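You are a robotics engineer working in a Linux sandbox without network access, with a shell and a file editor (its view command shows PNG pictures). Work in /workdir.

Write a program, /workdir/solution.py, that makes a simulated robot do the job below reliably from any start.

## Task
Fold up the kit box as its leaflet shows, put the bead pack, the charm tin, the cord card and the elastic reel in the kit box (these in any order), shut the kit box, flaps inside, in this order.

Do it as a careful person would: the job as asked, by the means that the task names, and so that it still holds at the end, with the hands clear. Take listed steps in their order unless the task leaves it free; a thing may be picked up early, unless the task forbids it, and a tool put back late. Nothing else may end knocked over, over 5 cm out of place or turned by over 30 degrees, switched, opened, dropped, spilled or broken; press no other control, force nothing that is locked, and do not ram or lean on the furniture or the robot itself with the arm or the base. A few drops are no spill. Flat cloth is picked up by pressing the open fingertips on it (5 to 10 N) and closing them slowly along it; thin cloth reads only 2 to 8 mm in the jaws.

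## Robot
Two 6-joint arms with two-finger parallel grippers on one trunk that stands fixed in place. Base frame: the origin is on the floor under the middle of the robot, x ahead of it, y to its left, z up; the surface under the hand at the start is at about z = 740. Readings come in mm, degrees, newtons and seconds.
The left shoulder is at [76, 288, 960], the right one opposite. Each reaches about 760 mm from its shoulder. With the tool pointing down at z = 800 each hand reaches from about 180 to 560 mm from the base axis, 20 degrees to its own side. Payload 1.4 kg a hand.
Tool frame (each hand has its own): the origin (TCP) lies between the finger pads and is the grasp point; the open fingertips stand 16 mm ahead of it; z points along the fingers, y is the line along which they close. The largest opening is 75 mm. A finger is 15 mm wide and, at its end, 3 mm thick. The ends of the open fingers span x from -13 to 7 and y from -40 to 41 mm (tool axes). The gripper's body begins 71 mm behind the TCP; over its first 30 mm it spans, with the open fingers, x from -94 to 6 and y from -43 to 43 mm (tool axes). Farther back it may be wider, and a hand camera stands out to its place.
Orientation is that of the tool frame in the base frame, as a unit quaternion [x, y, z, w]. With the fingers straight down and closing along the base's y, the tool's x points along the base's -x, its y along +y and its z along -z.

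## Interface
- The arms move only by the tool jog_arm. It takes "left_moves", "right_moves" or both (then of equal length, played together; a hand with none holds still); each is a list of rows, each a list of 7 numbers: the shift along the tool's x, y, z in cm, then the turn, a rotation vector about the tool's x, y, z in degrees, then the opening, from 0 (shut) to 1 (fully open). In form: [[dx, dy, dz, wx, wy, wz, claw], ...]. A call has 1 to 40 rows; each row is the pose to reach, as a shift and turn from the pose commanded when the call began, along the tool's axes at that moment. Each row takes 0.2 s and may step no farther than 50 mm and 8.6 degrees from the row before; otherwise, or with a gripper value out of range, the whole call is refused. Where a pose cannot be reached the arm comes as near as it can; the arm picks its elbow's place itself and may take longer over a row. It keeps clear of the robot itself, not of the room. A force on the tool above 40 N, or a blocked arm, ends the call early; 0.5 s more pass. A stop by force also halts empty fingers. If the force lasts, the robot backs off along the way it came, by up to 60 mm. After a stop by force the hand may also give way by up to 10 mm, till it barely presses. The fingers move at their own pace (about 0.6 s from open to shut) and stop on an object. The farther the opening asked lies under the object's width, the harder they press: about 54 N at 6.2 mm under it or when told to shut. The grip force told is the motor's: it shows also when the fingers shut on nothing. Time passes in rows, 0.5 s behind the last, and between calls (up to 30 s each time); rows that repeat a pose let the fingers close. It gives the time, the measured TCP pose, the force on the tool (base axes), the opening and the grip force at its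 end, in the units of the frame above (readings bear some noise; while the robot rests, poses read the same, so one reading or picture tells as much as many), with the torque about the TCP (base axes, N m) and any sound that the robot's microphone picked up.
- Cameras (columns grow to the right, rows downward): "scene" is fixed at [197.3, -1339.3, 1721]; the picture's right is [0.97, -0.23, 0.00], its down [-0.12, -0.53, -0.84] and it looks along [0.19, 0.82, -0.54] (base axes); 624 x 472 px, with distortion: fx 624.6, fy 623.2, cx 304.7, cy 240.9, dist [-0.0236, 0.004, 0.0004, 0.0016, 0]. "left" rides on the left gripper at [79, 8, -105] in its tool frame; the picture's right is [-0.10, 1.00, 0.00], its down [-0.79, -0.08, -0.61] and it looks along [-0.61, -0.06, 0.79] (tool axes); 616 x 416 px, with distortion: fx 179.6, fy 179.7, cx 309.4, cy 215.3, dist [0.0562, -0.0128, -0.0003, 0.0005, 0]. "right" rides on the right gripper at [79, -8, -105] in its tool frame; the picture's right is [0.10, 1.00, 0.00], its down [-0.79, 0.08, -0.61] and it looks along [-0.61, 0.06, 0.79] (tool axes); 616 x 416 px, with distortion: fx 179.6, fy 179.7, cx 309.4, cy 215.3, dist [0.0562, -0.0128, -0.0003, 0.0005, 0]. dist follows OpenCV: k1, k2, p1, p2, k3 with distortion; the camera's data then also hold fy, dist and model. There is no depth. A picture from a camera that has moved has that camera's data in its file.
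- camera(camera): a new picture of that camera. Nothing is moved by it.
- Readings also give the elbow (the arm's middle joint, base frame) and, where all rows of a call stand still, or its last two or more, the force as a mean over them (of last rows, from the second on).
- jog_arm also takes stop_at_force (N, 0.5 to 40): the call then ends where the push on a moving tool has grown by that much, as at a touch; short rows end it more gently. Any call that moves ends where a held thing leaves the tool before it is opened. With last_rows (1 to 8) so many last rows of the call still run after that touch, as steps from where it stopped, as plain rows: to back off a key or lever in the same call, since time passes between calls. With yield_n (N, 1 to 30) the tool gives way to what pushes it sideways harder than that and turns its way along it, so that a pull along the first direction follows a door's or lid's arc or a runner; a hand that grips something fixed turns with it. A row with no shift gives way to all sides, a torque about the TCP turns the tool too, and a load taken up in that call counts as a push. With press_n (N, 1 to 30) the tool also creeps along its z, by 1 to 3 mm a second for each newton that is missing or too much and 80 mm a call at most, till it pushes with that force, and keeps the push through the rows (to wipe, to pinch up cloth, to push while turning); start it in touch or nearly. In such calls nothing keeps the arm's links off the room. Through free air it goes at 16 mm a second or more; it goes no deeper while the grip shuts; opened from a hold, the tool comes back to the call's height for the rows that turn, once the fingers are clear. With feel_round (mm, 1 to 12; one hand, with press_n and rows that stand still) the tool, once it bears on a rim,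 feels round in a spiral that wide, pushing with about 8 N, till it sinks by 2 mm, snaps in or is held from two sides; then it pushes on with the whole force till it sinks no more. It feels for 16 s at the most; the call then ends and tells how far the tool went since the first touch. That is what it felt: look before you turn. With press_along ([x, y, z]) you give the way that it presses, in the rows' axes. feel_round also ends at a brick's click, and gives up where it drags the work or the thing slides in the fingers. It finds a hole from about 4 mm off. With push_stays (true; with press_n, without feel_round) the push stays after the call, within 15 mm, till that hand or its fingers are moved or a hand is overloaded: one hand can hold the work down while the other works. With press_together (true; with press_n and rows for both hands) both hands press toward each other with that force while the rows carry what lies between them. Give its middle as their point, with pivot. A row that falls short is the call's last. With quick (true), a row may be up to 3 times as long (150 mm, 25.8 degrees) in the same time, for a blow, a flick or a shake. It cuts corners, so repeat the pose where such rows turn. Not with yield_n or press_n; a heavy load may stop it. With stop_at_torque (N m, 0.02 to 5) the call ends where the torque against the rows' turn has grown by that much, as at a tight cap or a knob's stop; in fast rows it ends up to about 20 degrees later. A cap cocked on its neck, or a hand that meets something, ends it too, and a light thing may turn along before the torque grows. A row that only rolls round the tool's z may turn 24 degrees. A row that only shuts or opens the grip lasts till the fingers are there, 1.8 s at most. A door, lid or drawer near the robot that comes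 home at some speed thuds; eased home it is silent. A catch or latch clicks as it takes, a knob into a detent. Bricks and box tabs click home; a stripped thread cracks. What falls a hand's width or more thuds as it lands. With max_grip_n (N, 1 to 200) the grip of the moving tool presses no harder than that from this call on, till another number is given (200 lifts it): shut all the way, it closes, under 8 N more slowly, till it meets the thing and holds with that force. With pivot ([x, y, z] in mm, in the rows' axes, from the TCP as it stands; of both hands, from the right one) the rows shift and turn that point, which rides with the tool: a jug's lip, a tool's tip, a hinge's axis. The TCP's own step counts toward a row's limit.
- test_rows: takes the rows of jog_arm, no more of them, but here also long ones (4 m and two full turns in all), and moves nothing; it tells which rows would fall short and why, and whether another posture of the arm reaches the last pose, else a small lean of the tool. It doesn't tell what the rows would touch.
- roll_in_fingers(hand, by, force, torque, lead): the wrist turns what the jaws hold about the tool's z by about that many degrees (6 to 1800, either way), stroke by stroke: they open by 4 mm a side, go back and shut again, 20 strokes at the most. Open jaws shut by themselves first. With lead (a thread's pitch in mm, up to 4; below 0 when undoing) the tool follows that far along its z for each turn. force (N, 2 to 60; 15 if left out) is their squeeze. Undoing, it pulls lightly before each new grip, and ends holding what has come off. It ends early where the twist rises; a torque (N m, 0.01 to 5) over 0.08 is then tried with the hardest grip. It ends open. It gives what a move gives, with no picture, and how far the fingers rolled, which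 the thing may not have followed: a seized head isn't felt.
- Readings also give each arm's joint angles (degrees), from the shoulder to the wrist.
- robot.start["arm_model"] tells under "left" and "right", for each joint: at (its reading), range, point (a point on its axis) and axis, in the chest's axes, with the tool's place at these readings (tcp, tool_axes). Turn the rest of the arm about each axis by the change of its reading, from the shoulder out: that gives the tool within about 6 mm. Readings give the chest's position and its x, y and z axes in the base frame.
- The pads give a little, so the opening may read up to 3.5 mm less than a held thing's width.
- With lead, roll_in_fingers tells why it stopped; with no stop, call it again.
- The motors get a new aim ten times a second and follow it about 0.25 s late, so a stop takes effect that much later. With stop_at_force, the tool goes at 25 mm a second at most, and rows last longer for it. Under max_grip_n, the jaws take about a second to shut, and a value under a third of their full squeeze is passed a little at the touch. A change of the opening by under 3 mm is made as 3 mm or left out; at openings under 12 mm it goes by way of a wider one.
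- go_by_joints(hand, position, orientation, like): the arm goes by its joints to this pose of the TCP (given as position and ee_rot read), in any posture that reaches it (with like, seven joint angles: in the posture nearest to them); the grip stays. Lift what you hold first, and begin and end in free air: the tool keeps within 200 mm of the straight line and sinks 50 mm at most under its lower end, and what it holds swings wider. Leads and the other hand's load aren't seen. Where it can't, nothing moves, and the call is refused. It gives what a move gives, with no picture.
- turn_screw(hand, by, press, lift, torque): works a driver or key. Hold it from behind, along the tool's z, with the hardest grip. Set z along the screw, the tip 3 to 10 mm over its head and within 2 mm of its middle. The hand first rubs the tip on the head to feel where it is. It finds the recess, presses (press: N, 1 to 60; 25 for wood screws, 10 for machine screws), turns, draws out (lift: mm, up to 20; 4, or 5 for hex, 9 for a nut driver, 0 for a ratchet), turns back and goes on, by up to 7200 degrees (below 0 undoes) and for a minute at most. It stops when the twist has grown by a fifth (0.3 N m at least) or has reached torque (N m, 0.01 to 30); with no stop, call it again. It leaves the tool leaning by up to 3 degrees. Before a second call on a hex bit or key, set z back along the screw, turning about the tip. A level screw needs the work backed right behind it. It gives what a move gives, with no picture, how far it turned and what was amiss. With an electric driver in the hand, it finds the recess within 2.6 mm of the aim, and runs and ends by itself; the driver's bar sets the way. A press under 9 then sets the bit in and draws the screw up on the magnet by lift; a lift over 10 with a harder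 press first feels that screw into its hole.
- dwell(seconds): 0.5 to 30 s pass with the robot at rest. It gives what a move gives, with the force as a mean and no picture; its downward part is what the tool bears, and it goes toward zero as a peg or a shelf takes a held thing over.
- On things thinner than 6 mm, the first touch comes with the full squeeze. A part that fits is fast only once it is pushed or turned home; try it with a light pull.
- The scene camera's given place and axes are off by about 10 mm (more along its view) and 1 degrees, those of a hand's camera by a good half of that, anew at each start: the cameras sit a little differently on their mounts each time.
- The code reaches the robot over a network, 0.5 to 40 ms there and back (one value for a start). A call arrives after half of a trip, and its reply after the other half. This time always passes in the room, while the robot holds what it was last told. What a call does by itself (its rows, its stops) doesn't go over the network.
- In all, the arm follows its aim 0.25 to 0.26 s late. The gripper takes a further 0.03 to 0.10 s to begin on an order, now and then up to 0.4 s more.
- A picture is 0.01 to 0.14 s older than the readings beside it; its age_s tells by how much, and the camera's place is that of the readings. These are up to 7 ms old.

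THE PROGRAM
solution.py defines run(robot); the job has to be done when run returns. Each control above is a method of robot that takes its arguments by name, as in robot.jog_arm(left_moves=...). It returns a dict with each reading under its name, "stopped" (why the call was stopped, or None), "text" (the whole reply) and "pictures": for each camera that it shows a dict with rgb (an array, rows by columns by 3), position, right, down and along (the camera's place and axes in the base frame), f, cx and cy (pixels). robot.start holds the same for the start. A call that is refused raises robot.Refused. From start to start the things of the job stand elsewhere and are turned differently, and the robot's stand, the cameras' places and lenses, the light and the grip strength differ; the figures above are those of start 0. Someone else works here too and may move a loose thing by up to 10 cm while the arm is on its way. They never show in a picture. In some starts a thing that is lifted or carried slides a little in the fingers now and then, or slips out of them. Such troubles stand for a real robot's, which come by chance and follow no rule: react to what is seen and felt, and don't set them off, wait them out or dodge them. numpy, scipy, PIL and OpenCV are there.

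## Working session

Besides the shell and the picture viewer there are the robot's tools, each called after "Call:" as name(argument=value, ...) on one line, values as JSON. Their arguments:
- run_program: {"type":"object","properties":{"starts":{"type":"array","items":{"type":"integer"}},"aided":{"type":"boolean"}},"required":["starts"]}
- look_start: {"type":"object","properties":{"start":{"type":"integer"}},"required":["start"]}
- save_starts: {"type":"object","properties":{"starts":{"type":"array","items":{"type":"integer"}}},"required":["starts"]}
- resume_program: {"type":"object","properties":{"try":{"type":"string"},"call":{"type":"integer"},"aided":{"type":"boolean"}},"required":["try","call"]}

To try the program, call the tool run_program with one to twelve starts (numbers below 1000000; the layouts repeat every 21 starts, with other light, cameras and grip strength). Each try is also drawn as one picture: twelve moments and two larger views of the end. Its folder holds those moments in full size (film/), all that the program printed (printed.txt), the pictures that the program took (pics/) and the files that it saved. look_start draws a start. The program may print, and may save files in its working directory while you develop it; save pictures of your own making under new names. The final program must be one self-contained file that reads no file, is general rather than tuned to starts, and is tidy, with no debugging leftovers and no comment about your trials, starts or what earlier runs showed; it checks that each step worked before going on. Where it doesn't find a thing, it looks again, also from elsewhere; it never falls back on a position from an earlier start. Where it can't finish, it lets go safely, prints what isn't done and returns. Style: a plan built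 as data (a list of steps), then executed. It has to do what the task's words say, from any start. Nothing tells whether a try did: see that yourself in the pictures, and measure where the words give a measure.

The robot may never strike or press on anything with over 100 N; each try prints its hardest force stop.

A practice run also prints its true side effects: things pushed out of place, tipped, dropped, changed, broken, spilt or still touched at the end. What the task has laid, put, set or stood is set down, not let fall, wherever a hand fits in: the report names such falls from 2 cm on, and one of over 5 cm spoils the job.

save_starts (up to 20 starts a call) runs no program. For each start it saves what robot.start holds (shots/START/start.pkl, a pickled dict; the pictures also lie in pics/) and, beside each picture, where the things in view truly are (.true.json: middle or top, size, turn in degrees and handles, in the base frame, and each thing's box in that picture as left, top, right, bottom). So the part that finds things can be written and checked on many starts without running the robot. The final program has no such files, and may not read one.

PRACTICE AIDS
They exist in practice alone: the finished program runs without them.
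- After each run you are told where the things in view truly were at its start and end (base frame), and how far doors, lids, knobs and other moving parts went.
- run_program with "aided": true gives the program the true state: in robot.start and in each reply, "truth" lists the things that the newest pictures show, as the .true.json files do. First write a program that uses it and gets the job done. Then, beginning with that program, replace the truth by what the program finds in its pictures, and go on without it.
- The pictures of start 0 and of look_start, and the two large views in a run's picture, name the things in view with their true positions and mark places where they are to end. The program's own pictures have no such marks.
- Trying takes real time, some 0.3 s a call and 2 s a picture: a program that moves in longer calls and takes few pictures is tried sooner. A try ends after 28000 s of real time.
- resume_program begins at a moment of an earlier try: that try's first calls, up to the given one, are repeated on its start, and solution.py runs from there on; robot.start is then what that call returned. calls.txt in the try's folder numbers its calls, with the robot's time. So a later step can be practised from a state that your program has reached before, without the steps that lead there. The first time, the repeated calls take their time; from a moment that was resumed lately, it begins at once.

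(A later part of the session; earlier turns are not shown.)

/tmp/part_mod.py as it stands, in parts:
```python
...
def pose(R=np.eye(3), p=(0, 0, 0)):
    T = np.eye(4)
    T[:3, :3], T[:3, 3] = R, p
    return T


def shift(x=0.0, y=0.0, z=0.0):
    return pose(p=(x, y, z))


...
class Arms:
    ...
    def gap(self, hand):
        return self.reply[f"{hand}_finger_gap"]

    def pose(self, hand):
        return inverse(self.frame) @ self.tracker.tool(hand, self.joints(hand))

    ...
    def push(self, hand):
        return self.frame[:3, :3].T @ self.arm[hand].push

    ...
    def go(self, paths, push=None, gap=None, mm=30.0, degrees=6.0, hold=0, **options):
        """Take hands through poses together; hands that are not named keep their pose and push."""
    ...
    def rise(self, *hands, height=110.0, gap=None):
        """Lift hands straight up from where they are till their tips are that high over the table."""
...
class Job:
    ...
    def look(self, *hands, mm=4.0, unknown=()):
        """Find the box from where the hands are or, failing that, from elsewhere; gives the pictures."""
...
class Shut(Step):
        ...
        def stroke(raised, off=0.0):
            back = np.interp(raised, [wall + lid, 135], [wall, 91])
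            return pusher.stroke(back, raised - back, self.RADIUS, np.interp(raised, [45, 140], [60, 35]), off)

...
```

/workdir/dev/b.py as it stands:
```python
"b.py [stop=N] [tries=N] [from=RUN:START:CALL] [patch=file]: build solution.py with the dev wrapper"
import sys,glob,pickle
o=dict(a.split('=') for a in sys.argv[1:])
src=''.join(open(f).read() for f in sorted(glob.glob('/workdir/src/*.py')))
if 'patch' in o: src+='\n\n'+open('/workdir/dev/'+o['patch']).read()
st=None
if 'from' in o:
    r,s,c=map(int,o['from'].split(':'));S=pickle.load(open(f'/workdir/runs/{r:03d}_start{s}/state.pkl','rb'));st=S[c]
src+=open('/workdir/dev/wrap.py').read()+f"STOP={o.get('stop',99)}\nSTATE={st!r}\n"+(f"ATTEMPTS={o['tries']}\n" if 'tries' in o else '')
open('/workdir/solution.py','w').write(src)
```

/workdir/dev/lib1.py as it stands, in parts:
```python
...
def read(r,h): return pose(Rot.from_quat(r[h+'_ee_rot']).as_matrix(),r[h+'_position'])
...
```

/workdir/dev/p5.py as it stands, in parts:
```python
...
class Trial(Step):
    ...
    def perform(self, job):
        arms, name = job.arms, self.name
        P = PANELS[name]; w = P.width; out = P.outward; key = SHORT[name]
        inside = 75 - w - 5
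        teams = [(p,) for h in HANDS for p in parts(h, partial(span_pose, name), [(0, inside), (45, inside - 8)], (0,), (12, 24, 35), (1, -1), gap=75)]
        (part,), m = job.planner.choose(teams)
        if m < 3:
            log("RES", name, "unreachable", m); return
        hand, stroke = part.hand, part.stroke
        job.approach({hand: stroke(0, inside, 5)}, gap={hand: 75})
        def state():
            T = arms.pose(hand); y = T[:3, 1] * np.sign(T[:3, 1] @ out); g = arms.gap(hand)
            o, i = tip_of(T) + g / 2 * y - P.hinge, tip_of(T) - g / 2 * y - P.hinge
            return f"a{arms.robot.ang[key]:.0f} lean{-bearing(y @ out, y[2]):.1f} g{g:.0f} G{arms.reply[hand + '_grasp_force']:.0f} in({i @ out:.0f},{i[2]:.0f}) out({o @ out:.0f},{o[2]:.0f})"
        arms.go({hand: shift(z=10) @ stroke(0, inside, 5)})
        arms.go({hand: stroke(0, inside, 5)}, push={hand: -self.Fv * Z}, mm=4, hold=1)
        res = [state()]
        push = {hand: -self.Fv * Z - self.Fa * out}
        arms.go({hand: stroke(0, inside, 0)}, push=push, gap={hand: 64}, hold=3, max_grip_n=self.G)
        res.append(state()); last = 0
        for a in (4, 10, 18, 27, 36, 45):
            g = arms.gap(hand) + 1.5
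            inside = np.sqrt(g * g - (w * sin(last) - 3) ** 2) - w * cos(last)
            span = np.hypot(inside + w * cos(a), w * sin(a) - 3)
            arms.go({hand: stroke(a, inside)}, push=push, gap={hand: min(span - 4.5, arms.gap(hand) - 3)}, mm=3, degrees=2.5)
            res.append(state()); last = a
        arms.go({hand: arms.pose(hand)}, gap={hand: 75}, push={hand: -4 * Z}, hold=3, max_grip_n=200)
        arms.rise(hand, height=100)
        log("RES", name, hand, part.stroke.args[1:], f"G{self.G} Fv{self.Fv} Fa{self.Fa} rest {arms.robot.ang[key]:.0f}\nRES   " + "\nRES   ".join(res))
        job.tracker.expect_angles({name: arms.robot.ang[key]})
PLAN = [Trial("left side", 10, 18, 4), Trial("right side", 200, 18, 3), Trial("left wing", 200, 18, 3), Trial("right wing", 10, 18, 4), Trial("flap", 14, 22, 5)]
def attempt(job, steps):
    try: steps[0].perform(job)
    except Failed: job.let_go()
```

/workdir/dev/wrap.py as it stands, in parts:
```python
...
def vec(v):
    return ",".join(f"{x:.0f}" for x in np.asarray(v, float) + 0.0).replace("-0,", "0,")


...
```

Call:
run_program(starts=[19,1,14], aided=true)

```text
start 19: the program ran to its end; ended at 67 s after 54 calls; force stops 0; side effects: none; picture: runs/054_start19/film.png
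truly, at the start (base frame, mm): kit box middle [462.0, 67.0, 741.0], turned -93.0 degrees; bead pack middle [333.0, -183.0, 754.0], turned -81.0 degrees; kit box inside top [464.0, 67.0, 743.0], turned -93.0 degrees; charm tin middle [402.0, -173.0, 754.0], turned -81.0 degrees; cord card middle [476.0, -162.0, 754.0], turned -81.0 degrees; elastic reel middle [550.0, -151.0, 754.0], turned -81.0 degrees; beige goods board middle [442.0, -167.0, 743.0], turned -81.0 degrees; kit box inner wall middle [327.0, 74.0, 741.0], turned to 0.0 degrees (shut 90.0, open 0.0); kit box wall top middle [351.0, 73.0, 741.0], turned to -0.0 degrees (shut 90.0, open 0.0); kit box front wall middle [376.0, 72.0, 741.0], turned to -0.0 degrees (shut 90.0, open 0.0); kit box right front ear middle [367.0, -46.0, 741.0], turned to -0.0 degrees (shut 90.0, open 0.0); kit box left front ear middle [381.0, 190.0, 741.0], turned to -0.0 degrees (shut 90.0, open 0.0); kit box right side middle [455.0, -51.0, 741.0], turned to 0.0 degrees (shut 90.0, open 0.0); kit box left side middle [469.0, 185.0, 741.0], turned to 0.0 degrees (shut 90.0, open 0.0); kit box right back ear middle [540.0, -56.0, 741.0], turned to 0.0 degrees (shut 90.0, open 0.0); kit box back wall middle [548.0, 62.0, 741.0], turned to -0.0 degrees (shut 90.0, open 0.0)
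truly, at the end (base frame, mm): kit box middle [461.0, 71.0, 742.0], turned -94.0 degrees; bead pack middle [333.0, -183.0, 754.0], turned -81.0 degrees; kit box inside top [463.0, 71.0, 743.0], turned -94.0 degrees; charm tin middle [402.0, -173.0, 754.0], turned -81.0 degrees; cord card middle [476.0, -162.0, 754.0], turned -81.0 degrees; elastic reel middle [550.0, -151.0, 754.0], turned -81.0 degrees; kit box left lid wing middle [636.0, 168.0, 742.0], turned to 0.1 degrees (shut 90.0, open 0.0); kit box left back ear middle [553.0, 183.0, 746.0], turned to 0.0 degrees (shut 90.0, open 0.0); kit box lid middle [627.0, 60.0, 742.0], turned to 0.0 degrees (shut 90.0, open 0.0); kit box lid flap middle [703.0, 56.0, 742.0], turned to 0.1 degrees (shut 90.0, open 0.0); kit box back wall middle [546.0, 65.0, 742.0], turned to -0.0 degrees (shut 90.0, open 0.0); kit box left side middle [468.0, 188.0, 746.0], turned to 12.5 degrees (shut 90.0, open 0.0); box leaflet middle [843.0, 71.0, 873.0], turned -87.0 degrees; beige goods board middle [442.0, -167.0, 743.0], turned -81.0 degrees; kit box right lid wing middle [623.0, -48.0, 742.0], turned to 0.1 degrees (shut 90.0, open 0.0); kit box right back ear middle [538.0, -52.0, 742.0], turned to 0.1 degrees (shut 90.0, open 0.0)
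truly, parts that move: kit box inner wall turns from 90 (shut) to 0 (open) degrees: 0 at the start, 0 to 0 on the way, -0 at the end; kit box wall top turns from 90 (shut) to 0 (open) degrees: -0 at the start, -0 to -0 on the way, -0 at the end; kit box front wall turns from 90 (shut) to 0 (open) degrees: -0 at the start, -0 to -0 on the way, 0 at the end; kit box right front ear turns from 90 (shut) to 0 (open) degrees: -0 at the start, -0 to 0.2 on the way, 0.2 at the end; kit box left front ear turns from 90 (shut) to 0 (open) degrees: -0 at the start, -0 to -0 on the way, 0 at the end; kit box right side turns from 90 (shut) to 0 (open) degrees: 0 at the start, 0 to 5.9 on the way, 0 at the end; kit box left side turns from 90 (shut) to 0 (open) degrees: 0 at the start, 0 to 33.4 on the way, 12.5 at the end; kit box right back ear turns from 90 (shut) to 0 (open) degrees: 0 at the start, 0 to 0.1 on the way, 0.1 at the end

start 1: the program ran to its end; ended at 66 s after 54 calls; force stops 0; side effects: none; picture: runs/054_start1/film.png
truly, at the start (base frame, mm): kit box middle [422.0, 62.0, 741.0], turned -123.0 degrees; bead pack middle [338.0, -139.0, 754.0], turned -127.0 degrees; kit box inside top [423.0, 61.0, 743.0], turned -123.0 degrees; charm tin middle [393.0, -182.0, 754.0], turned -127.0 degrees; cord card middle [453.0, -227.0, 754.0], turned -127.0 degrees; elastic reel middle [512.0, -273.0, 754.0], turned -127.0 degrees; kit box wall top middle [329.0, 122.0, 741.0], turned to -0.0 degrees (shut 90.0, open 0.0); kit box front wall middle [350.0, 108.0, 741.0], turned to -0.0 degrees (shut 90.0, open 0.0); kit box inner wall middle [308.0, 135.0, 741.0], turned to 0.0 degrees (shut 90.0, open 0.0); kit box right front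 ear middle [284.0, 10.0, 741.0], turned to -0.0 degrees (shut 90.0, open 0.0); beige goods board middle [425.0, -206.0, 743.0], turned -127.0 degrees; kit box right side middle [358.0, -37.0, 741.0], turned to 0.0 degrees (shut 90.0, open 0.0); kit box left front ear middle [412.0, 209.0, 741.0], turned to -0.0 degrees (shut 90.0, open 0.0); kit box left side middle [486.0, 161.0, 741.0], turned to 0.0 degrees (shut 90.0, open 0.0); kit box back wall middle [494.0, 16.0, 741.0], turned to -0.0 degrees (shut 90.0, open 0.0); kit box right back ear middle [430.0, -83.0, 741.0], turned to 0.0 degrees (shut 90.0, open 0.0)
truly, at the end (base frame, mm): kit box middle [423.0, 64.0, 742.0], turned -124.0 degrees; bead pack middle [338.0, -139.0, 754.0], turned -127.0 degrees; kit box inside top [424.0, 63.0, 743.0], turned -124.0 degrees; charm tin middle [393.0, -182.0, 754.0], turned -127.0 degrees; cord card middle [453.0, -227.0, 754.0], turned -127.0 degrees; elastic reel middle [512.0, -273.0, 754.0], turned -127.0 degrees; kit box right lid wing middle [503.0, -119.0, 742.0], turned to 0.1 degrees (shut 90.0, open 0.0); kit box right back ear middle [428.0, -81.0, 744.0], turned to 0.0 degrees (shut 90.0, open 0.0); kit box lid middle [561.0, -28.0, 742.0], turned to 0.0 degrees (shut 90.0, open 0.0); kit box lid flap middle [624.0, -70.0, 742.0], turned to 0.0 degrees (shut 90.0, open 0.0); kit box back wall middle [494.0, 17.0, 742.0], turned to -0.0 degrees (shut 90.0, open 0.0); beige goods board middle [425.0, -206.0, 743.0], turned -127.0 degrees; kit box right side middle [357.0, -34.0, 744.0], turned to 6.8 degrees (shut 90.0, open 0.0); kit box left lid wing middle [623.0, 60.0, 742.0], turned to 0.0 degrees (shut 90.0, open 0.0); kit box left back ear middle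 [558.0, 115.0, 747.0], turned to 0.0 degrees (shut 90.0, open 0.0); kit box right front ear middle [284.0, 15.0, 744.0], turned to 0.0 degrees (shut 90.0, open 0.0)
truly, parts that move: kit box wall top turns from 90 (shut) to 0 (open) degrees: -0 at the start, -0 to -0 on the way, -0 at the end; kit box front wall turns from 90 (shut) to 0 (open) degrees: -0 at the start, -0 to 0.1 on the way, 0 at the end; kit box inner wall turns from 90 (shut) to 0 (open) degrees: 0 at the start, 0 to 0 on the way, -0 at the end; kit box right front ear turns from 90 (shut) to 0 (open) degrees: -0 at the start, -0 to -0 on the way, 0 at the end; kit box right side turns from 90 (shut) to 0 (open) degrees: 0 at the start, 0 to 22.6 on the way, 6.8 at the end; kit box left front ear turns from 90 (shut) to 0 (open) degrees: -0 at the start, -0 to -0 on the way, 0 at the end; kit box left side turns from 90 (shut) to 0 (open) degrees: 0 at the start, 0 to 40 on the way, 15.6 at the end; kit box back wall turns from 90 (shut) to 0 (open) degrees: -0 at the start, -0.1 to -0 on the way, -0 at the end

start 14: the program ran to its end; ended at 100 s after 80 calls; force stops 0; side effects: none; picture: runs/054_start14/film.png
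truly, at the start (base frame, mm): kit box middle [441.0, 53.0, 741.0], turned 6.0 degrees; bead pack middle [613.0, -202.0, 754.0], turned 93.0 degrees; kit box inside top [441.0, 54.0, 743.0], turned 6.0 degrees; charm tin middle [543.0, -206.0, 754.0], turned 93.0 degrees; cord card middle [468.0, -210.0, 754.0], turned 93.0 degrees; elastic reel middle [393.0, -215.0, 754.0], turned 93.0 degrees; kit box left side middle [323.0, 40.0, 741.0], turned to 0.0 degrees (shut 90.0, open 0.0); kit box left back ear middle [315.0, 125.0, 741.0], turned to 0.0 degrees (shut 90.0, open 0.0); kit box left front ear middle [333.0, -47.0, 741.0], turned to -0.0 degrees (shut 90.0, open 0.0); kit box left lid wing middle [316.0, 209.0, 741.0], turned to 0.0 degrees (shut 90.0, open 0.0); kit box back wall middle [432.0, 138.0, 741.0], turned to -0.0 degrees (shut 90.0, open 0.0); kit box front wall middle [450.0, -33.0, 741.0], turned to -0.0 degrees (shut 90.0, open 0.0); beige goods board middle [503.0, -208.0, 743.0], turned 93.0 degrees; kit box wall top middle [452.0, -58.0, 741.0], turned to -0.0 degrees (shut 90.0, open 0.0); kit box inner wall middle [455.0, -82.0, 741.0], turned to 0.0 degrees (shut 90.0, open 0.0); kit box lid middle [423.0, 218.0, 741.0], turned to -0.0 degrees (shut 90.0, open 0.0)
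truly, at the end (base frame, mm): kit box middle [432.0, 53.0, 742.0], turned 7.0 degrees; bead pack middle [613.0, -202.0, 754.0], turned 93.0 degrees; kit box inside top [432.0, 55.0, 743.0], turned 7.0 degrees; charm tin middle [543.0, -206.0, 754.0], turned 93.0 degrees; cord card middle [468.0, -210.0, 754.0], turned 93.0 degrees; elastic reel middle [393.0, -215.0, 754.0], turned 93.0 degrees; kit box lid flap middle [401.0, 293.0, 746.0], turned to 16.6 degrees (shut 90.0, open 0.0); kit box lid middle [411.0, 218.0, 742.0], turned to 0.0 degrees (shut 90.0, open 0.0); kit box left lid wing middle [303.0, 207.0, 742.0], turned to 0.2 degrees (shut 90.0, open 0.0); kit box right lid wing middle [517.0, 234.0, 742.0], turned to 0.1 degrees (shut 90.0, open 0.0); kit box back wall middle [421.0, 138.0, 742.0], turned to -0.1 degrees (shut 90.0, open 0.0); kit box left back ear middle [305.0, 122.0, 748.0], turned to 0.0 degrees (shut 90.0, open 0.0); kit box right back ear middle [538.0, 152.0, 742.0], turned to 0.1 degrees (shut 90.0, open 0.0); beige goods board middle [503.0, -208.0, 743.0], turned 93.0 degrees; kit box left side middle [316.0, 38.0, 748.0], turned to 16.7 degrees (shut 90.0, open 0.0); kit box right side middle [549.0, 68.0, 742.0], turned to 0.7 degrees (shut 90.0, open 0.0)
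truly, parts that move: kit box left side turns from 90 (shut) to 0 (open) degrees: 0 at the start, 0 to 42.1 on the way, 16.7 at the end; kit box left back ear turns from 90 (shut) to 0 (open) degrees: 0 at the start, 0 to 0 on the way, 0 at the end; kit box left front ear turns from 90 (shut) to 0 (open) degrees: -0 at the start, -0 to -0 on the way, 0 at the end; kit box left lid wing turns from 90 (shut) to 0 (open) degrees: 0 at the start, 0 to 0.2 on the way, 0.2 at the end; kit box back wall turns from 90 (shut) to 0 (open) degrees: -0 at the start, -0.2 to -0 on the way, -0.1 at the end; kit box front wall turns from 90 (shut) to 0 (open) degrees: -0 at the start, -0 to 0.1 on the way, 0.1 at the end; kit box wall top turns from 90 (shut) to 0 (open) degrees: -0 at the start, -0 to -0 on the way, -0 at the end; kit box inner wall turns from 90 (shut) to 0 (open) degrees: 0 at the start, 0 to 0 on the way, -0 at the end
```

```bash
cd /workdir; for s in 19 1 14; do echo "## $s"; grep -E "RES|FAIL|!!" runs/054_start$s/log.txt | sed 's/RES //' | cut -c1-120; done
```

```text
## 19
left side left (0, 12, 1) G10 Fv18 Fa4 rest 12
  a0 lean1.7 g75 G0 in(-25,4) out(50,2)
  a-0 lean2.4 g65 G6 in(-23,5) out(42,2)
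  a1 lean1.6 g64 G11 in(-22,5) out(42,3)
  a7 lean-2.0 g64 G10 in(-22,5) out(42,7)
  a14 lean-7.0 g63 G7 in(-22,5) out(41,13)
  a24 lean-13.2 g62 G9 in(-23,6) out(38,20)
  a33 lean-19.4 g61 G7 in(-23,6) out(34,26)
  a12 lean-25.6 g57 G0 in(-24,6) out(28,31)
right side left (0, 24, -1) G200 Fv18 Fa3 rest 0
  a0 lean1.4 g75 G0 in(-25,5) out(50,3)
  a0 lean2.0 g64 G2 in(-22,4) out(42,2)
  a1 lean0.9 g63 G10 in(-21,5) out(42,4)
  a6 lean-2.4 g62 G10 in(-19,5) out(42,8)
  a-0 lean-8.1 g57 G0 in(-18,6) out(39,14)
  a0 lean-14.8 g52 G0 in(-18,6) out(33,19)
  a0 lean-22.7 g48 G0 in(-18,6) out(26,25)
  a0 lean-32.0 g43 G0 in(-18,6) out(19,29)
left wing left (0, 35, 1) G200 Fv18 Fa3 rest 0
  a0 lean2.1 g75 G0 in(-34,4) out(41,1)
  a0 lean2.7 g65 G4 in(-34,5) out(31,2)
  a1 lean2.1 g63 G8 in(-32,4) out(32,2)
  a6 lean-0.5 g62 G9 in(-30,4) out(32,5)
  a0 lean-4.7 g57 G0 in(-28,5) out(29,9)
  a0 lean-10.5 g53 G0 in(-29,5) out(23,15)
  a0 lean-16.0 g48 G0 in(-29,5) out(17,19)
  a0 lean-23.5 g43 G0 in(-29,5) out(10,22)
right wing unreachable -28.89763
flap unreachable -95.51556
## 1
left side left (0, 12, 1) G10 Fv18 Fa4 rest 16
  a0 lean2.3 g75 G0 in(-28,3) out(46,0)
  a-0 lean2.5 g70 G10 in(-28,4) out(41,1)
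  a0 lean2.1 g70 G9 in(-28,5) out(42,2)
  a6 lean-1.1 g69 G8 in(-28,5) out(42,6)
  a12 lean-5.5 g66 G6 in(-28,5) out(38,11)
  a21 lean-11.2 g64 G10 in(-27,5) out(36,18)
  a31 lean-18.0 g61 G9 in(-26,5) out(32,24)
  a40 lean-24.7 g57 G9 in(-24,5) out(28,29)
right side left (0, 12, -1) G200 Fv18 Fa3 rest 7
  a0 lean1.3 g74 G0 in(-25,5) out(50,3)
  a0 lean1.7 g64 G4 in(-21,5) out(43,3)
  a0 lean1.4 g63 G10 in(-20,5) out(43,4)
  a6 lean-2.2 g62 G11 in(-19,5) out(43,7)
  a13 lean-7.5 g59 G7 in(-17,5) out(41,13)
  a23 lean-14.4 g57 G9 in(-16,5) out(39,19)
  a7 lean-21.7 g52 G0 in(-15,5) out(33,24)
  a7 lean-30.4 g46 G0 in(-14,5) out(25,29)
left wing unreachable -4.1788416
right wing left (0, 35, -1) G10 Fv18 Fa4 rest 0
  a0 lean1.2 g75 G0 in(-34,5) out(41,3)
  a0 lean1.6 g65 G6 in(-28,5) out(37,4)
  a0 lean1.3 g62 G8 in(-25,5) out(37,3)
  a4 lean-0.9 g62 G7 in(-25,5) out(37,6)
  a11 lean-4.9 g62 G6 in(-25,5) out(36,10)
  a0 lean-10.3 g58 G0 in(-26,5) out(31,16)
  a0 lean-15.7 g54 G0 in(-26,6) out(26,21)
  a0 lean-21.5 g50 G0 in(-26,6) out(21,24)
flap unreachable -1.7737223
## 14
left side left (0, 12, -1) G10 Fv18 Fa4 rest 17
  a0 lean2.2 g75 G0 in(-23,6) out(52,3)
  a0 lean2.9 g68 G12 in(-23,5) out(45,2)
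  a1 lean0.8 g66 G0 in(-23,5) out(43,4)
  a7 lean-2.8 g64 G18 in(-23,6) out(42,9)
  a14 lean-7.9 g62 G15 in(-21,5) out(40,14)
  a23 lean-14.2 g58 G12 in(-18,6) out(39,20)
  a33 lean-21.9 g55 G10 in(-17,7) out(34,27)
  a42 lean-29.6 g51 G9 in(-14,7) out(30,33)
right side left (0, 35, 1) G200 Fv18 Fa3 rest 1
  a0 lean2.5 g74 G0 in(-32,6) out(42,2)
  a0 lean2.5 g65 G9 in(-28,6) out(37,3)
  a2 lean1.1 g64 G11 in(-27,6) out(36,5)
  a8 lean-2.3 g63 G11 in(-26,6) out(37,8)
  a1 lean-7.3 g58 G0 in(-25,5) out(33,13)
  a1 lean-13.5 g54 G0 in(-24,6) out(28,18)
  a1 lean-21.1 g50 G0 in(-23,6) out(23,24)
  a1 lean-29.8 g45 G0 in(-23,6) out(16,28)
left wing left (0, 12, -1) G200 Fv18 Fa3 rest 0
  a0 lean0.1 g74 G0 in(-23,1) out(52,1)
  a0 lean0.9 g63 G0 in(-23,0) out(40,-1)
  a0 lean-0.3 g60 G0 in(-23,1) out(37,1)
  a0 lean-3.0 g56 G0 in(-23,1) out(33,4)
  a0 lean-6.9 g52 G0 in(-23,1) out(29,7)
  a0 lean-12.3 g47 G0 in(-22,1) out(24,11)
  a0 lean-18.8 g42 G0 in(-22,2) out(18,15)
  a0 lean-26.6 g38 G0 in(-22,2) out(11,19)
right wing left (0, 12, 1) G10 Fv18 Fa4 rest 0
  a-0 lean2.5 g75 G0 in(-40,6) out(34,3)
  a-0 lean2.0 g63 G1 in(-34,4) out(29,2)
  a-0 lean0.6 g59 G1 in(-30,3) out(30,3)
  a0 lean-1.9 g55 G0 in(-29,3) out(26,5)
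  a0 lean-6.1 g51 G0 in(-29,2) out(22,8)
  a0 lean-12.0 g48 G0 in(-28,3) out(19,13)
  a0 lean-18.5 g44 G0 in(-28,3) out(14,17)
  a0 lean-25.3 g41 G0 in(-27,3) out(10,20)
flap left (0, 12, 1) G14 Fv22 Fa5 rest 17
  a0 lean2.1 g74 G0 in(-33,2) out(41,-1)
  a0 lean2.7 g66 G7 in(-32,2) out(33,-1)
  a1 lean2.2 g65 G12 in(-32,2) out(33,-0)
  a6 lean-0.2 g65 G11 in(-32,2) out(33,2)
  a13 lean-4.1 g64 G8 in(-32,2) out(32,7)
  a23 lean-9.0 g64 G12 in(-33,2) out(29,12)
  a32 lean-13.6 g62 G15 in(-33,2) out(27,17)
  a42 lean-19.2 g59 G10 in(-32,3) out(23,22)
```

```bash
cd /workdir && python3 - <<'E'
s=open('dev/p5.py').read()
a=s.index("        arms.go({hand: shift(z=10)")
b=s.index("        arms.go({hand: arms.pose(hand)}, gap={hand: 75}")
s=s[:a]+'''        push = {hand: -self.Fv * Z - self.Fa * out}
        def land():
            arms.go({hand: shift(z=8) @ stroke(0, inside, 5)}, gap={hand: 75}, hold=2, max_grip_n=200)
            arms.go({hand: shift(z=-1) @ stroke(0, inside, 5)}, push={hand: -1.5 * Z}, mm=4, hold=1)
            res.append("touch " + state())
            arms.go({hand: stroke(0, inside, 5)}, push={hand: -self.Fv * Z}, hold=1)
            res.append("press " + state() + f" F{vec(arms.push(hand))}")
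        res = []
        land()
        if name.endswith("side"):
            t = ""
            for G in (6, 10, 14, 18, 22, 26):
                arms.go({hand: stroke(0, inside)}, push=push, gap={hand: 50}, hold=3, max_grip_n=G)
                t += f" {G}:g{arms.gap(hand):.1f}/G{arms.reply[hand + '_grasp_force']:.0f}"
                if arms.gap(hand) < 54: break
            res.append(t)
            arms.go({hand: arms.pose(hand)}, gap={hand: 75}, hold=2)
            arms.rise(hand, height=90); job.look(hand)
            land()
        arms.go({hand: stroke(0, inside)}, push=push, gap={hand: 42}, hold=3, max_grip_n=self.G)
        res.append(state())
        inside = arms.gap(hand) + 1.5 - w
        for a in ((4, 8, 12, 16), (20, 24, 28), (32, 36, 40, 44)):
            arms.go({hand: [stroke(b, inside) for b in a]}, push=push, mm=4, degrees=3.5)
            res.append(state())
'''+s[b:]
s=s[:s.index("PLAN = ")]+'PLAN = [Trial("left side", 13, 22, 5), Trial("right side", 13, 22, 2), Trial("left wing", 13, 22, 5), Trial("right wing", 16, 22, 5), Trial("flap", 16, 24, 5)]\n'+s[s.index("def attempt"):]
open('dev/p5.py','w').write(s)
E
python3 dev/b.py patch=p5.py
```

```text
(no output)
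```

Call:
run_program(starts=[19,1,14], aided=true)

```text
start 19: the program ran to its end; ended at 89 s after 69 calls; force stops 0; side effects: none; picture: runs/055_start19/film.png
truly, at the start (base frame, mm): kit box middle [462.0, 67.0, 741.0], turned -93.0 degrees; bead pack middle [333.0, -183.0, 754.0], turned -81.0 degrees; kit box inside top [464.0, 67.0, 743.0], turned -93.0 degrees; charm tin middle [402.0, -173.0, 754.0], turned -81.0 degrees; cord card middle [476.0, -162.0, 754.0], turned -81.0 degrees; elastic reel middle [550.0, -151.0, 754.0], turned -81.0 degrees; beige goods board middle [442.0, -167.0, 743.0], turned -81.0 degrees; kit box inner wall middle [327.0, 74.0, 741.0], turned to 0.0 degrees (shut 90.0, open 0.0); kit box wall top middle [351.0, 73.0, 741.0], turned to -0.0 degrees (shut 90.0, open 0.0); kit box front wall middle [376.0, 72.0, 741.0], turned to -0.0 degrees (shut 90.0, open 0.0); kit box right front ear middle [367.0, -46.0, 741.0], turned to -0.0 degrees (shut 90.0, open 0.0); kit box left front ear middle [381.0, 190.0, 741.0], turned to -0.0 degrees (shut 90.0, open 0.0); kit box right side middle [455.0, -51.0, 741.0], turned to 0.0 degrees (shut 90.0, open 0.0); kit box left side middle [469.0, 185.0, 741.0], turned to 0.0 degrees (shut 90.0, open 0.0); kit box right back ear middle [540.0, -56.0, 741.0], turned to 0.0 degrees (shut 90.0, open 0.0); kit box back wall middle [548.0, 62.0, 741.0], turned to -0.0 degrees (shut 90.0, open 0.0)
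truly, at the end (base frame, mm): kit box middle [463.0, 69.0, 742.0], turned -94.0 degrees; bead pack middle [333.0, -183.0, 754.0], turned -81.0 degrees; kit box inside top [465.0, 69.0, 743.0], turned -94.0 degrees; charm tin middle [402.0, -173.0, 754.0], turned -81.0 degrees; cord card middle [476.0, -162.0, 754.0], turned -81.0 degrees; elastic reel middle [550.0, -151.0, 754.0], turned -81.0 degrees; kit box left lid wing middle [640.0, 165.0, 742.0], turned to 0.0 degrees (shut 90.0, open 0.0); kit box left back ear middle [556.0, 180.0, 747.0], turned to 0.1 degrees (shut 90.0, open 0.0); kit box lid middle [629.0, 57.0, 741.0], turned to 0.0 degrees (shut 90.0, open 0.0); kit box lid flap middle [705.0, 52.0, 742.0], turned to 0.0 degrees (shut 90.0, open 0.0); kit box back wall middle [549.0, 63.0, 742.0], turned to -0.0 degrees (shut 90.0, open 0.0); kit box left side middle [472.0, 186.0, 747.0], turned to 15.0 degrees (shut 90.0, open 0.0); box leaflet middle [843.0, 71.0, 873.0], turned -87.0 degrees; beige goods board middle [442.0, -167.0, 743.0], turned -81.0 degrees; kit box right lid wing middle [625.0, -51.0, 742.0], turned to 0.0 degrees (shut 90.0, open 0.0); kit box right back ear middle [540.0, -55.0, 744.0], turned to 0.1 degrees (shut 90.0, open 0.0)
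truly, parts that move: kit box inner wall turns from 90 (shut) to 0 (open) degrees: 0 at the start, 0 to 0 on the way, -0 at the end; kit box wall top turns from 90 (shut) to 0 (open) degrees: -0 at the start, -0 to -0 on the way, -0 at the end; kit box front wall turns from 90 (shut) to 0 (open) degrees: -0 at the start, -0 to -0 on the way, 0 at the end; kit box right front ear turns from 90 (shut) to 0 (open) degrees: -0 at the start, -0 to -0 on the way, 0 at the end; kit box left front ear turns from 90 (shut) to 0 (open) degrees: -0 at the start, -0 to -0 on the way, 0 at the end; kit box right side turns from 90 (shut) to 0 (open) degrees: 0 at the start, 0 to 25.2 on the way, 6.6 at the end; kit box left side turns from 90 (shut) to 0 (open) degrees: 0 at the start, 0 to 41.3 on the way, 15 at the end; kit box right back ear turns from 90 (shut) to 0 (open) degrees: 0 at the start, 0 to 0.1 on the way, 0.1 at the end

start 1: the program ran to its end; ended at 94 s after 72 calls; force stops 0; side effects: none; picture: runs/055_start1/film.png
truly, at the start (base frame, mm): kit box middle [422.0, 62.0, 741.0], turned -123.0 degrees; bead pack middle [338.0, -139.0, 754.0], turned -127.0 degrees; kit box inside top [423.0, 61.0, 743.0], turned -123.0 degrees; charm tin middle [393.0, -182.0, 754.0], turned -127.0 degrees; cord card middle [453.0, -227.0, 754.0], turned -127.0 degrees; elastic reel middle [512.0, -273.0, 754.0], turned -127.0 degrees; kit box wall top middle [329.0, 122.0, 741.0], turned to -0.0 degrees (shut 90.0, open 0.0); kit box front wall middle [350.0, 108.0, 741.0], turned to -0.0 degrees (shut 90.0, open 0.0); kit box inner wall middle [308.0, 135.0, 741.0], turned to 0.0 degrees (shut 90.0, open 0.0); kit box right front ear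 middle [284.0, 10.0, 741.0], turned to -0.0 degrees (shut 90.0, open 0.0); beige goods board middle [425.0, -206.0, 743.0], turned -127.0 degrees; kit box right side middle [358.0, -37.0, 741.0], turned to 0.0 degrees (shut 90.0, open 0.0); kit box left front ear middle [412.0, 209.0, 741.0], turned to -0.0 degrees (shut 90.0, open 0.0); kit box left side middle [486.0, 161.0, 741.0], turned to 0.0 degrees (shut 90.0, open 0.0); kit box back wall middle [494.0, 16.0, 741.0], turned to -0.0 degrees (shut 90.0, open 0.0); kit box right back ear middle [430.0, -83.0, 741.0], turned to 0.0 degrees (shut 90.0, open 0.0)
truly, at the end (base frame, mm): kit box middle [420.0, 59.0, 742.0], turned -123.0 degrees; bead pack middle [338.0, -139.0, 754.0], turned -127.0 degrees; kit box inside top [421.0, 58.0, 743.0], turned -123.0 degrees; charm tin middle [393.0, -182.0, 754.0], turned -127.0 degrees; cord card middle [453.0, -227.0, 754.0], turned -127.0 degrees; elastic reel middle [512.0, -273.0, 754.0], turned -127.0 degrees; kit box right lid wing middle [503.0, -123.0, 742.0], turned to 0.1 degrees (shut 90.0, open 0.0); kit box right back ear middle [428.0, -85.0, 748.0], turned to 0.1 degrees (shut 90.0, open 0.0); kit box lid middle [559.0, -31.0, 741.0], turned to 0.0 degrees (shut 90.0, open 0.0); beige goods board middle [425.0, -206.0, 743.0], turned -127.0 degrees; kit box lid flap middle [623.0, -72.0, 742.0], turned to 0.0 degrees (shut 90.0, open 0.0); kit box back wall middle [492.0, 13.0, 742.0], turned to -0.0 degrees (shut 90.0, open 0.0); kit box right side middle [356.0, -39.0, 748.0], turned to 16.5 degrees (shut 90.0, open 0.0); kit box left lid wing middle [620.0, 58.0, 742.0], turned to 0.0 degrees (shut 90.0, open 0.0); kit box left back ear middle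 [555.0, 111.0, 747.0], turned to 0.0 degrees (shut 90.0, open 0.0); kit box right front ear middle [282.0, 9.0, 748.0], turned to 0.0 degrees (shut 90.0, open 0.0)
truly, parts that move: kit box wall top turns from 90 (shut) to 0 (open) degrees: -0 at the start, -0 to -0 on the way, -0 at the end; kit box front wall turns from 90 (shut) to 0 (open) degrees: -0 at the start, -0 to -0 on the way, 0 at the end; kit box inner wall turns from 90 (shut) to 0 (open) degrees: 0 at the start, 0 to 0 on the way, -0 at the end; kit box right front ear turns from 90 (shut) to 0 (open) degrees: -0 at the start, -0 to -0 on the way, 0 at the end; kit box right side turns from 90 (shut) to 0 (open) degrees: 0 at the start, 0 to 42.3 on the way, 16.5 at the end; kit box left front ear turns from 90 (shut) to 0 (open) degrees: -0 at the start, -0 to -0 on the way, 0 at the end; kit box left side turns from 90 (shut) to 0 (open) degrees: 0 at the start, 0 to 41.5 on the way, 15.2 at the end; kit box back wall turns from 90 (shut) to 0 (open) degrees: -0 at the start, -0.1 to -0 on the way, -0 at the end

start 14: the program ran to its end; ended at 122 s after 94 calls; force stops 0; side effects: none; picture: runs/055_start14/film.png
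truly, at the start (base frame, mm): kit box middle [441.0, 53.0, 741.0], turned 6.0 degrees; bead pack middle [613.0, -202.0, 754.0], turned 93.0 degrees; kit box inside top [441.0, 54.0, 743.0], turned 6.0 degrees; charm tin middle [543.0, -206.0, 754.0], turned 93.0 degrees; cord card middle [468.0, -210.0, 754.0], turned 93.0 degrees; elastic reel middle [393.0, -215.0, 754.0], turned 93.0 degrees; kit box left side middle [323.0, 40.0, 741.0], turned to 0.0 degrees (shut 90.0, open 0.0); kit box left back ear middle [315.0, 125.0, 741.0], turned to 0.0 degrees (shut 90.0, open 0.0); kit box left front ear middle [333.0, -47.0, 741.0], turned to -0.0 degrees (shut 90.0, open 0.0); kit box left lid wing middle [316.0, 209.0, 741.0], turned to 0.0 degrees (shut 90.0, open 0.0); kit box back wall middle [432.0, 138.0, 741.0], turned to -0.0 degrees (shut 90.0, open 0.0); kit box front wall middle [450.0, -33.0, 741.0], turned to -0.0 degrees (shut 90.0, open 0.0); beige goods board middle [503.0, -208.0, 743.0], turned 93.0 degrees; kit box wall top middle [452.0, -58.0, 741.0], turned to -0.0 degrees (shut 90.0, open 0.0); kit box inner wall middle [455.0, -82.0, 741.0], turned to 0.0 degrees (shut 90.0, open 0.0); kit box lid middle [423.0, 218.0, 741.0], turned to -0.0 degrees (shut 90.0, open 0.0)
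truly, at the end (base frame, mm): kit box middle [423.0, 53.0, 742.0], turned 8.0 degrees; bead pack middle [613.0, -202.0, 754.0], turned 93.0 degrees; kit box inside top [423.0, 55.0, 743.0], turned 8.0 degrees; charm tin middle [543.0, -206.0, 754.0], turned 93.0 degrees; cord card middle [468.0, -210.0, 754.0], turned 93.0 degrees; elastic reel middle [393.0, -215.0, 754.0], turned 93.0 degrees; kit box lid flap middle [388.0, 292.0, 746.0], turned to 16.0 degrees (shut 90.0, open 0.0); kit box lid middle [399.0, 217.0, 741.0], turned to 0.0 degrees (shut 90.0, open 0.0); kit box left lid wing middle [293.0, 205.0, 746.0], turned to 17.0 degrees (shut 90.0, open 0.0); kit box right lid wing middle [505.0, 236.0, 744.0], turned to 7.8 degrees (shut 90.0, open 0.0); kit box back wall middle [411.0, 138.0, 742.0], turned to -0.0 degrees (shut 90.0, open 0.0); kit box left back ear middle [295.0, 120.0, 747.0], turned to 0.0 degrees (shut 90.0, open 0.0); kit box right back ear middle [527.0, 154.0, 744.0], turned to 0.0 degrees (shut 90.0, open 0.0); beige goods board middle [503.0, -208.0, 743.0], turned 93.0 degrees; kit box left side middle [307.0, 36.0, 747.0], turned to 15.2 degrees (shut 90.0, open 0.0); kit box right side middle [540.0, 70.0, 744.0], turned to 7.3 degrees (shut 90.0, open 0.0)
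truly, parts that move: kit box left side turns from 90 (shut) to 0 (open) degrees: 0 at the start, 0 to 40.4 on the way, 15.2 at the end; kit box left back ear turns from 90 (shut) to 0 (open) degrees: 0 at the start, 0 to 0 on the way, 0 at the end; kit box left front ear turns from 90 (shut) to 0 (open) degrees: -0 at the start, -0 to -0 on the way, 0 at the end; kit box left lid wing turns from 90 (shut) to 0 (open) degrees: 0 at the start, 0 to 44.1 on the way, 17 at the end; kit box back wall turns from 90 (shut) to 0 (open) degrees: -0 at the start, -0.1 to -0 on the way, -0 at the end; kit box front wall turns from 90 (shut) to 0 (open) degrees: -0 at the start, -0 to 0.1 on the way, 0.1 at the end; kit box wall top turns from 90 (shut) to 0 (open) degrees: -0 at the start, -0 to -0 on the way, -0 at the end; kit box inner wall turns from 90 (shut) to 0 (open) degrees: 0 at the start, 0 to 0 on the way, -0 at the end
```

```bash
cd /workdir; for s in 19 1 14; do echo "## $s"; grep -E "RES|FAIL|!!" runs/055_start$s/log.txt | sed 's/RES //' | cut -c1-120; done
```

```text
## 19
left side left (0, 12, 1) G13 Fv22 Fa5 rest 15
  touch a0 lean2.0 g75 G0 in(-25,3) out(50,1)
  press a0 lean1.7 g75 G0 in(-25,3) out(50,1) F0,0,-22
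   6:g72.9/G4 10:g65.3/G9 14:g65.3/G9 18:g64.4/G16 22:g64.0/G17 26:g58.4/G16
  touch a0 lean1.9 g75 G0 in(-26,3) out(49,0)
  press a0 lean1.6 g75 G0 in(-25,4) out(49,2) F0,0,-22
  a-0 lean2.4 g64 G13 in(-24,5) out(40,2)
  a12 lean-5.3 g64 G10 in(-24,5) out(39,11)
  a25 lean-13.6 g62 G12 in(-25,5) out(36,20)
  a41 lean-24.8 g58 G8 in(-23,6) out(29,30)
right side left (0, 24, -1) G13 Fv22 Fa2 rest 7
  touch a0 lean2.5 g75 G0 in(-26,4) out(49,0)
  press a0 lean1.4 g75 G0 in(-24,4) out(51,2) F0,0,-21
   6:g69.3/G5 10:g63.7/G8 14:g62.4/G9 18:g55.1/G11 22:g52.1/G12
  touch a1 lean2.6 g75 G0 in(-28,3) out(47,-0)
  press a1 lean1.4 g75 G0 in(-27,3) out(48,2) F0,0,-21
  a1 lean1.7 g64 G9 in(-18,5) out(46,3)
  a13 lean-7.0 g62 G9 in(-17,5) out(44,12)
  a25 lean-15.5 g56 G7 in(-14,5) out(41,20)
  a7 lean-26.0 g43 G0 in(-13,5) out(26,24)
64 p1913/land L(-93,184,12)e(1,4,11)F(0,0,-13)g75 !! stopped in row 4 (left hand): the arm was blocked (hand on somethin
   FAILED stopped in row 4 (left hand): the arm was blocked (hand on something outside); the commanded pose is now the m
right wing unreachable -30.068409
flap unreachable -97.29477
## 1
left side left (0, 12, 1) G13 Fv22 Fa5 rest 15
  touch a-0 lean2.4 g75 G0 in(-28,2) out(47,-1)
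  press a0 lean2.3 g75 G0 in(-30,3) out(45,0) F0,0,-22
   6:g69.4/G6 10:g65.9/G8 14:g65.9/G14 18:g65.9/G15 22:g65.3/G18 26:g63.7/G21
  touch a0 lean2.2 g75 G0 in(-26,1) out(48,-2)
  press a0 lean2.2 g75 G0 in(-27,4) out(47,1) F0,0,-22
  a0 lean2.7 g66 G11 in(-26,3) out(39,-0)
  a10 lean-4.0 g65 G8 in(-26,4) out(38,8)
  a23 lean-11.7 g64 G11 in(-27,4) out(36,17)
  a42 lean-23.8 g60 G10 in(-27,4) out(28,29)
right side left (0, 12, -1) G13 Fv22 Fa2 rest 16
  touch a0 lean2.1 g75 G0 in(-26,3) out(49,1)
  press a0 lean0.9 g75 G0 in(-23,4) out(52,3) F0,0,-22
   6:g72.6/G5 10:g68.6/G14 14:g68.3/G13 18:g68.3/G15 22:g62.1/G15 26:g53.2/G18
  touch a1 lean2.5 g75 G0 in(-27,3) out(47,-0)
  press a1 lean1.1 g75 G0 in(-23,5) out(52,3) F0,0,-22
  a1 lean1.6 g67 G9 in(-22,4) out(45,2)
  a13 lean-6.0 g66 G14 in(-22,4) out(44,11)
  a25 lean-13.3 g65 G8 in(-22,4) out(42,19)
  a42 lean-24.8 g60 G9 in(-20,4) out(35,29)
left wing unreachable -4.762594
right wing left (0, 35, -1) G16 Fv22 Fa5 rest 0
  touch a0 lean2.6 g75 G0 in(-36,3) out(39,-1)
  press a0 lean1.3 g75 G0 in(-31,4) out(44,2) F0,0,-13
  a0 lean1.9 g64 G7 in(-28,4) out(36,2)
  a11 lean-4.5 g59 G10 in(-23,4) out(36,9)
  a0 lean-10.9 g44 G0 in(-21,5) out(21,13)
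  a0 lean-19.3 g42 G0 in(-22,4) out(18,19)
flap unreachable -0.4479578
## 14
left side left (0, 12, -1) G13 Fv22 Fa5 rest 15
  touch a0 lean2.2 g75 G0 in(-25,4) out(50,1)
  press a0 lean2.7 g75 G0 in(-26,6) out(49,2) F0,0,-22
   6:g72.0/G6 10:g72.0/G6 14:g72.0/G12 18:g72.0/G17 22:g71.5/G21 26:g69.9/G22
  touch a0 lean1.8 g75 G0 in(-24,3) out(51,1)
  press a0 lean2.1 g75 G0 in(-23,6) out(51,3) F0,0,-22
  a0 lean3.2 g70 G14 in(-24,5) out(46,2)
  a12 lean-5.9 g66 G10 in(-25,6) out(41,12)
  a23 lean-13.1 g65 G13 in(-25,6) out(39,21)
  a40 lean-24.2 g61 G11 in(-25,7) out(31,32)
right side left (0, 35, 1) G13 Fv22 Fa2 rest 7
  touch a0 lean2.8 g75 G0 in(-29,2) out(45,-2)
  press a0 lean2.5 g75 G0 in(-30,4) out(45,1) F0,0,-19
   6:g67.4/G8 10:g67.2/G7 14:g66.0/G11 18:g62.3/G13 22:g57.3/G14 26:g50.8/G7
  touch a1 lean3.2 g75 G0 in(-33,3) out(42,-1)
  press a1 lean2.7 g74 G0 in(-30,7) out(45,3) F0,0,-19
  a1 lean2.3 g68 G10 in(-27,5) out(41,2)
  a14 lean-6.1 g66 G10 in(-27,5) out(39,12)
  a7 lean-13.8 g57 G0 in(-24,5) out(31,18)
  a7 lean-23.0 g43 G0 in(-23,5) out(16,22)
left wing left (0, 12, -1) G13 Fv22 Fa5 rest 17
  touch a0 lean1.6 g75 G0 in(-31,0) out(44,-2)
  press a0 lean1.5 g74 G0 in(-30,-0) out(44,-2) F0,0,-22
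  a1 lean2.4 g67 G12 in(-33,1) out(33,-2)
  a16 lean-5.0 g66 G8 in(-33,1) out(33,7)
  a28 lean-11.2 g65 G10 in(-33,1) out(31,14)
  a44 lean-19.4 g61 G10 in(-33,1) out(25,22)
right wing left (0, 12, 1) G16 Fv22 Fa5 rest 8
  touch a0 lean2.8 g75 G0 in(-40,2) out(35,-2)
  press a0 lean2.3 g74 G0 in(-36,4) out(39,1) F0,0,-22
  a0 lean2.5 g67 G11 in(-34,3) out(34,0)
  a15 lean-5.1 g66 G14 in(-34,2) out(32,8)
  a23 lean-11.2 g59 G8 in(-32,3) out(25,15)
  a8 lean-17.4 g41 G0 in(-32,3) out(8,15)
flap left (0, 12, 1) G16 Fv24 Fa5 rest 16
  touch a0 lean1.8 g75 G0 in(-34,1) out(41,-2)
  press a0 lean2.1 g75 G0 in(-34,1) out(40,-2) F0,0,-24
  a0 lean2.7 g66 G9 in(-33,2) out(33,-1)
  a12 lean-3.1 g65 G13 in(-34,3) out(32,6)
  a24 lean-9.0 g64 G15 in(-34,2) out(29,13)
  a41 lean-17.9 g60 G12 in(-34,3) out(23,21)
```

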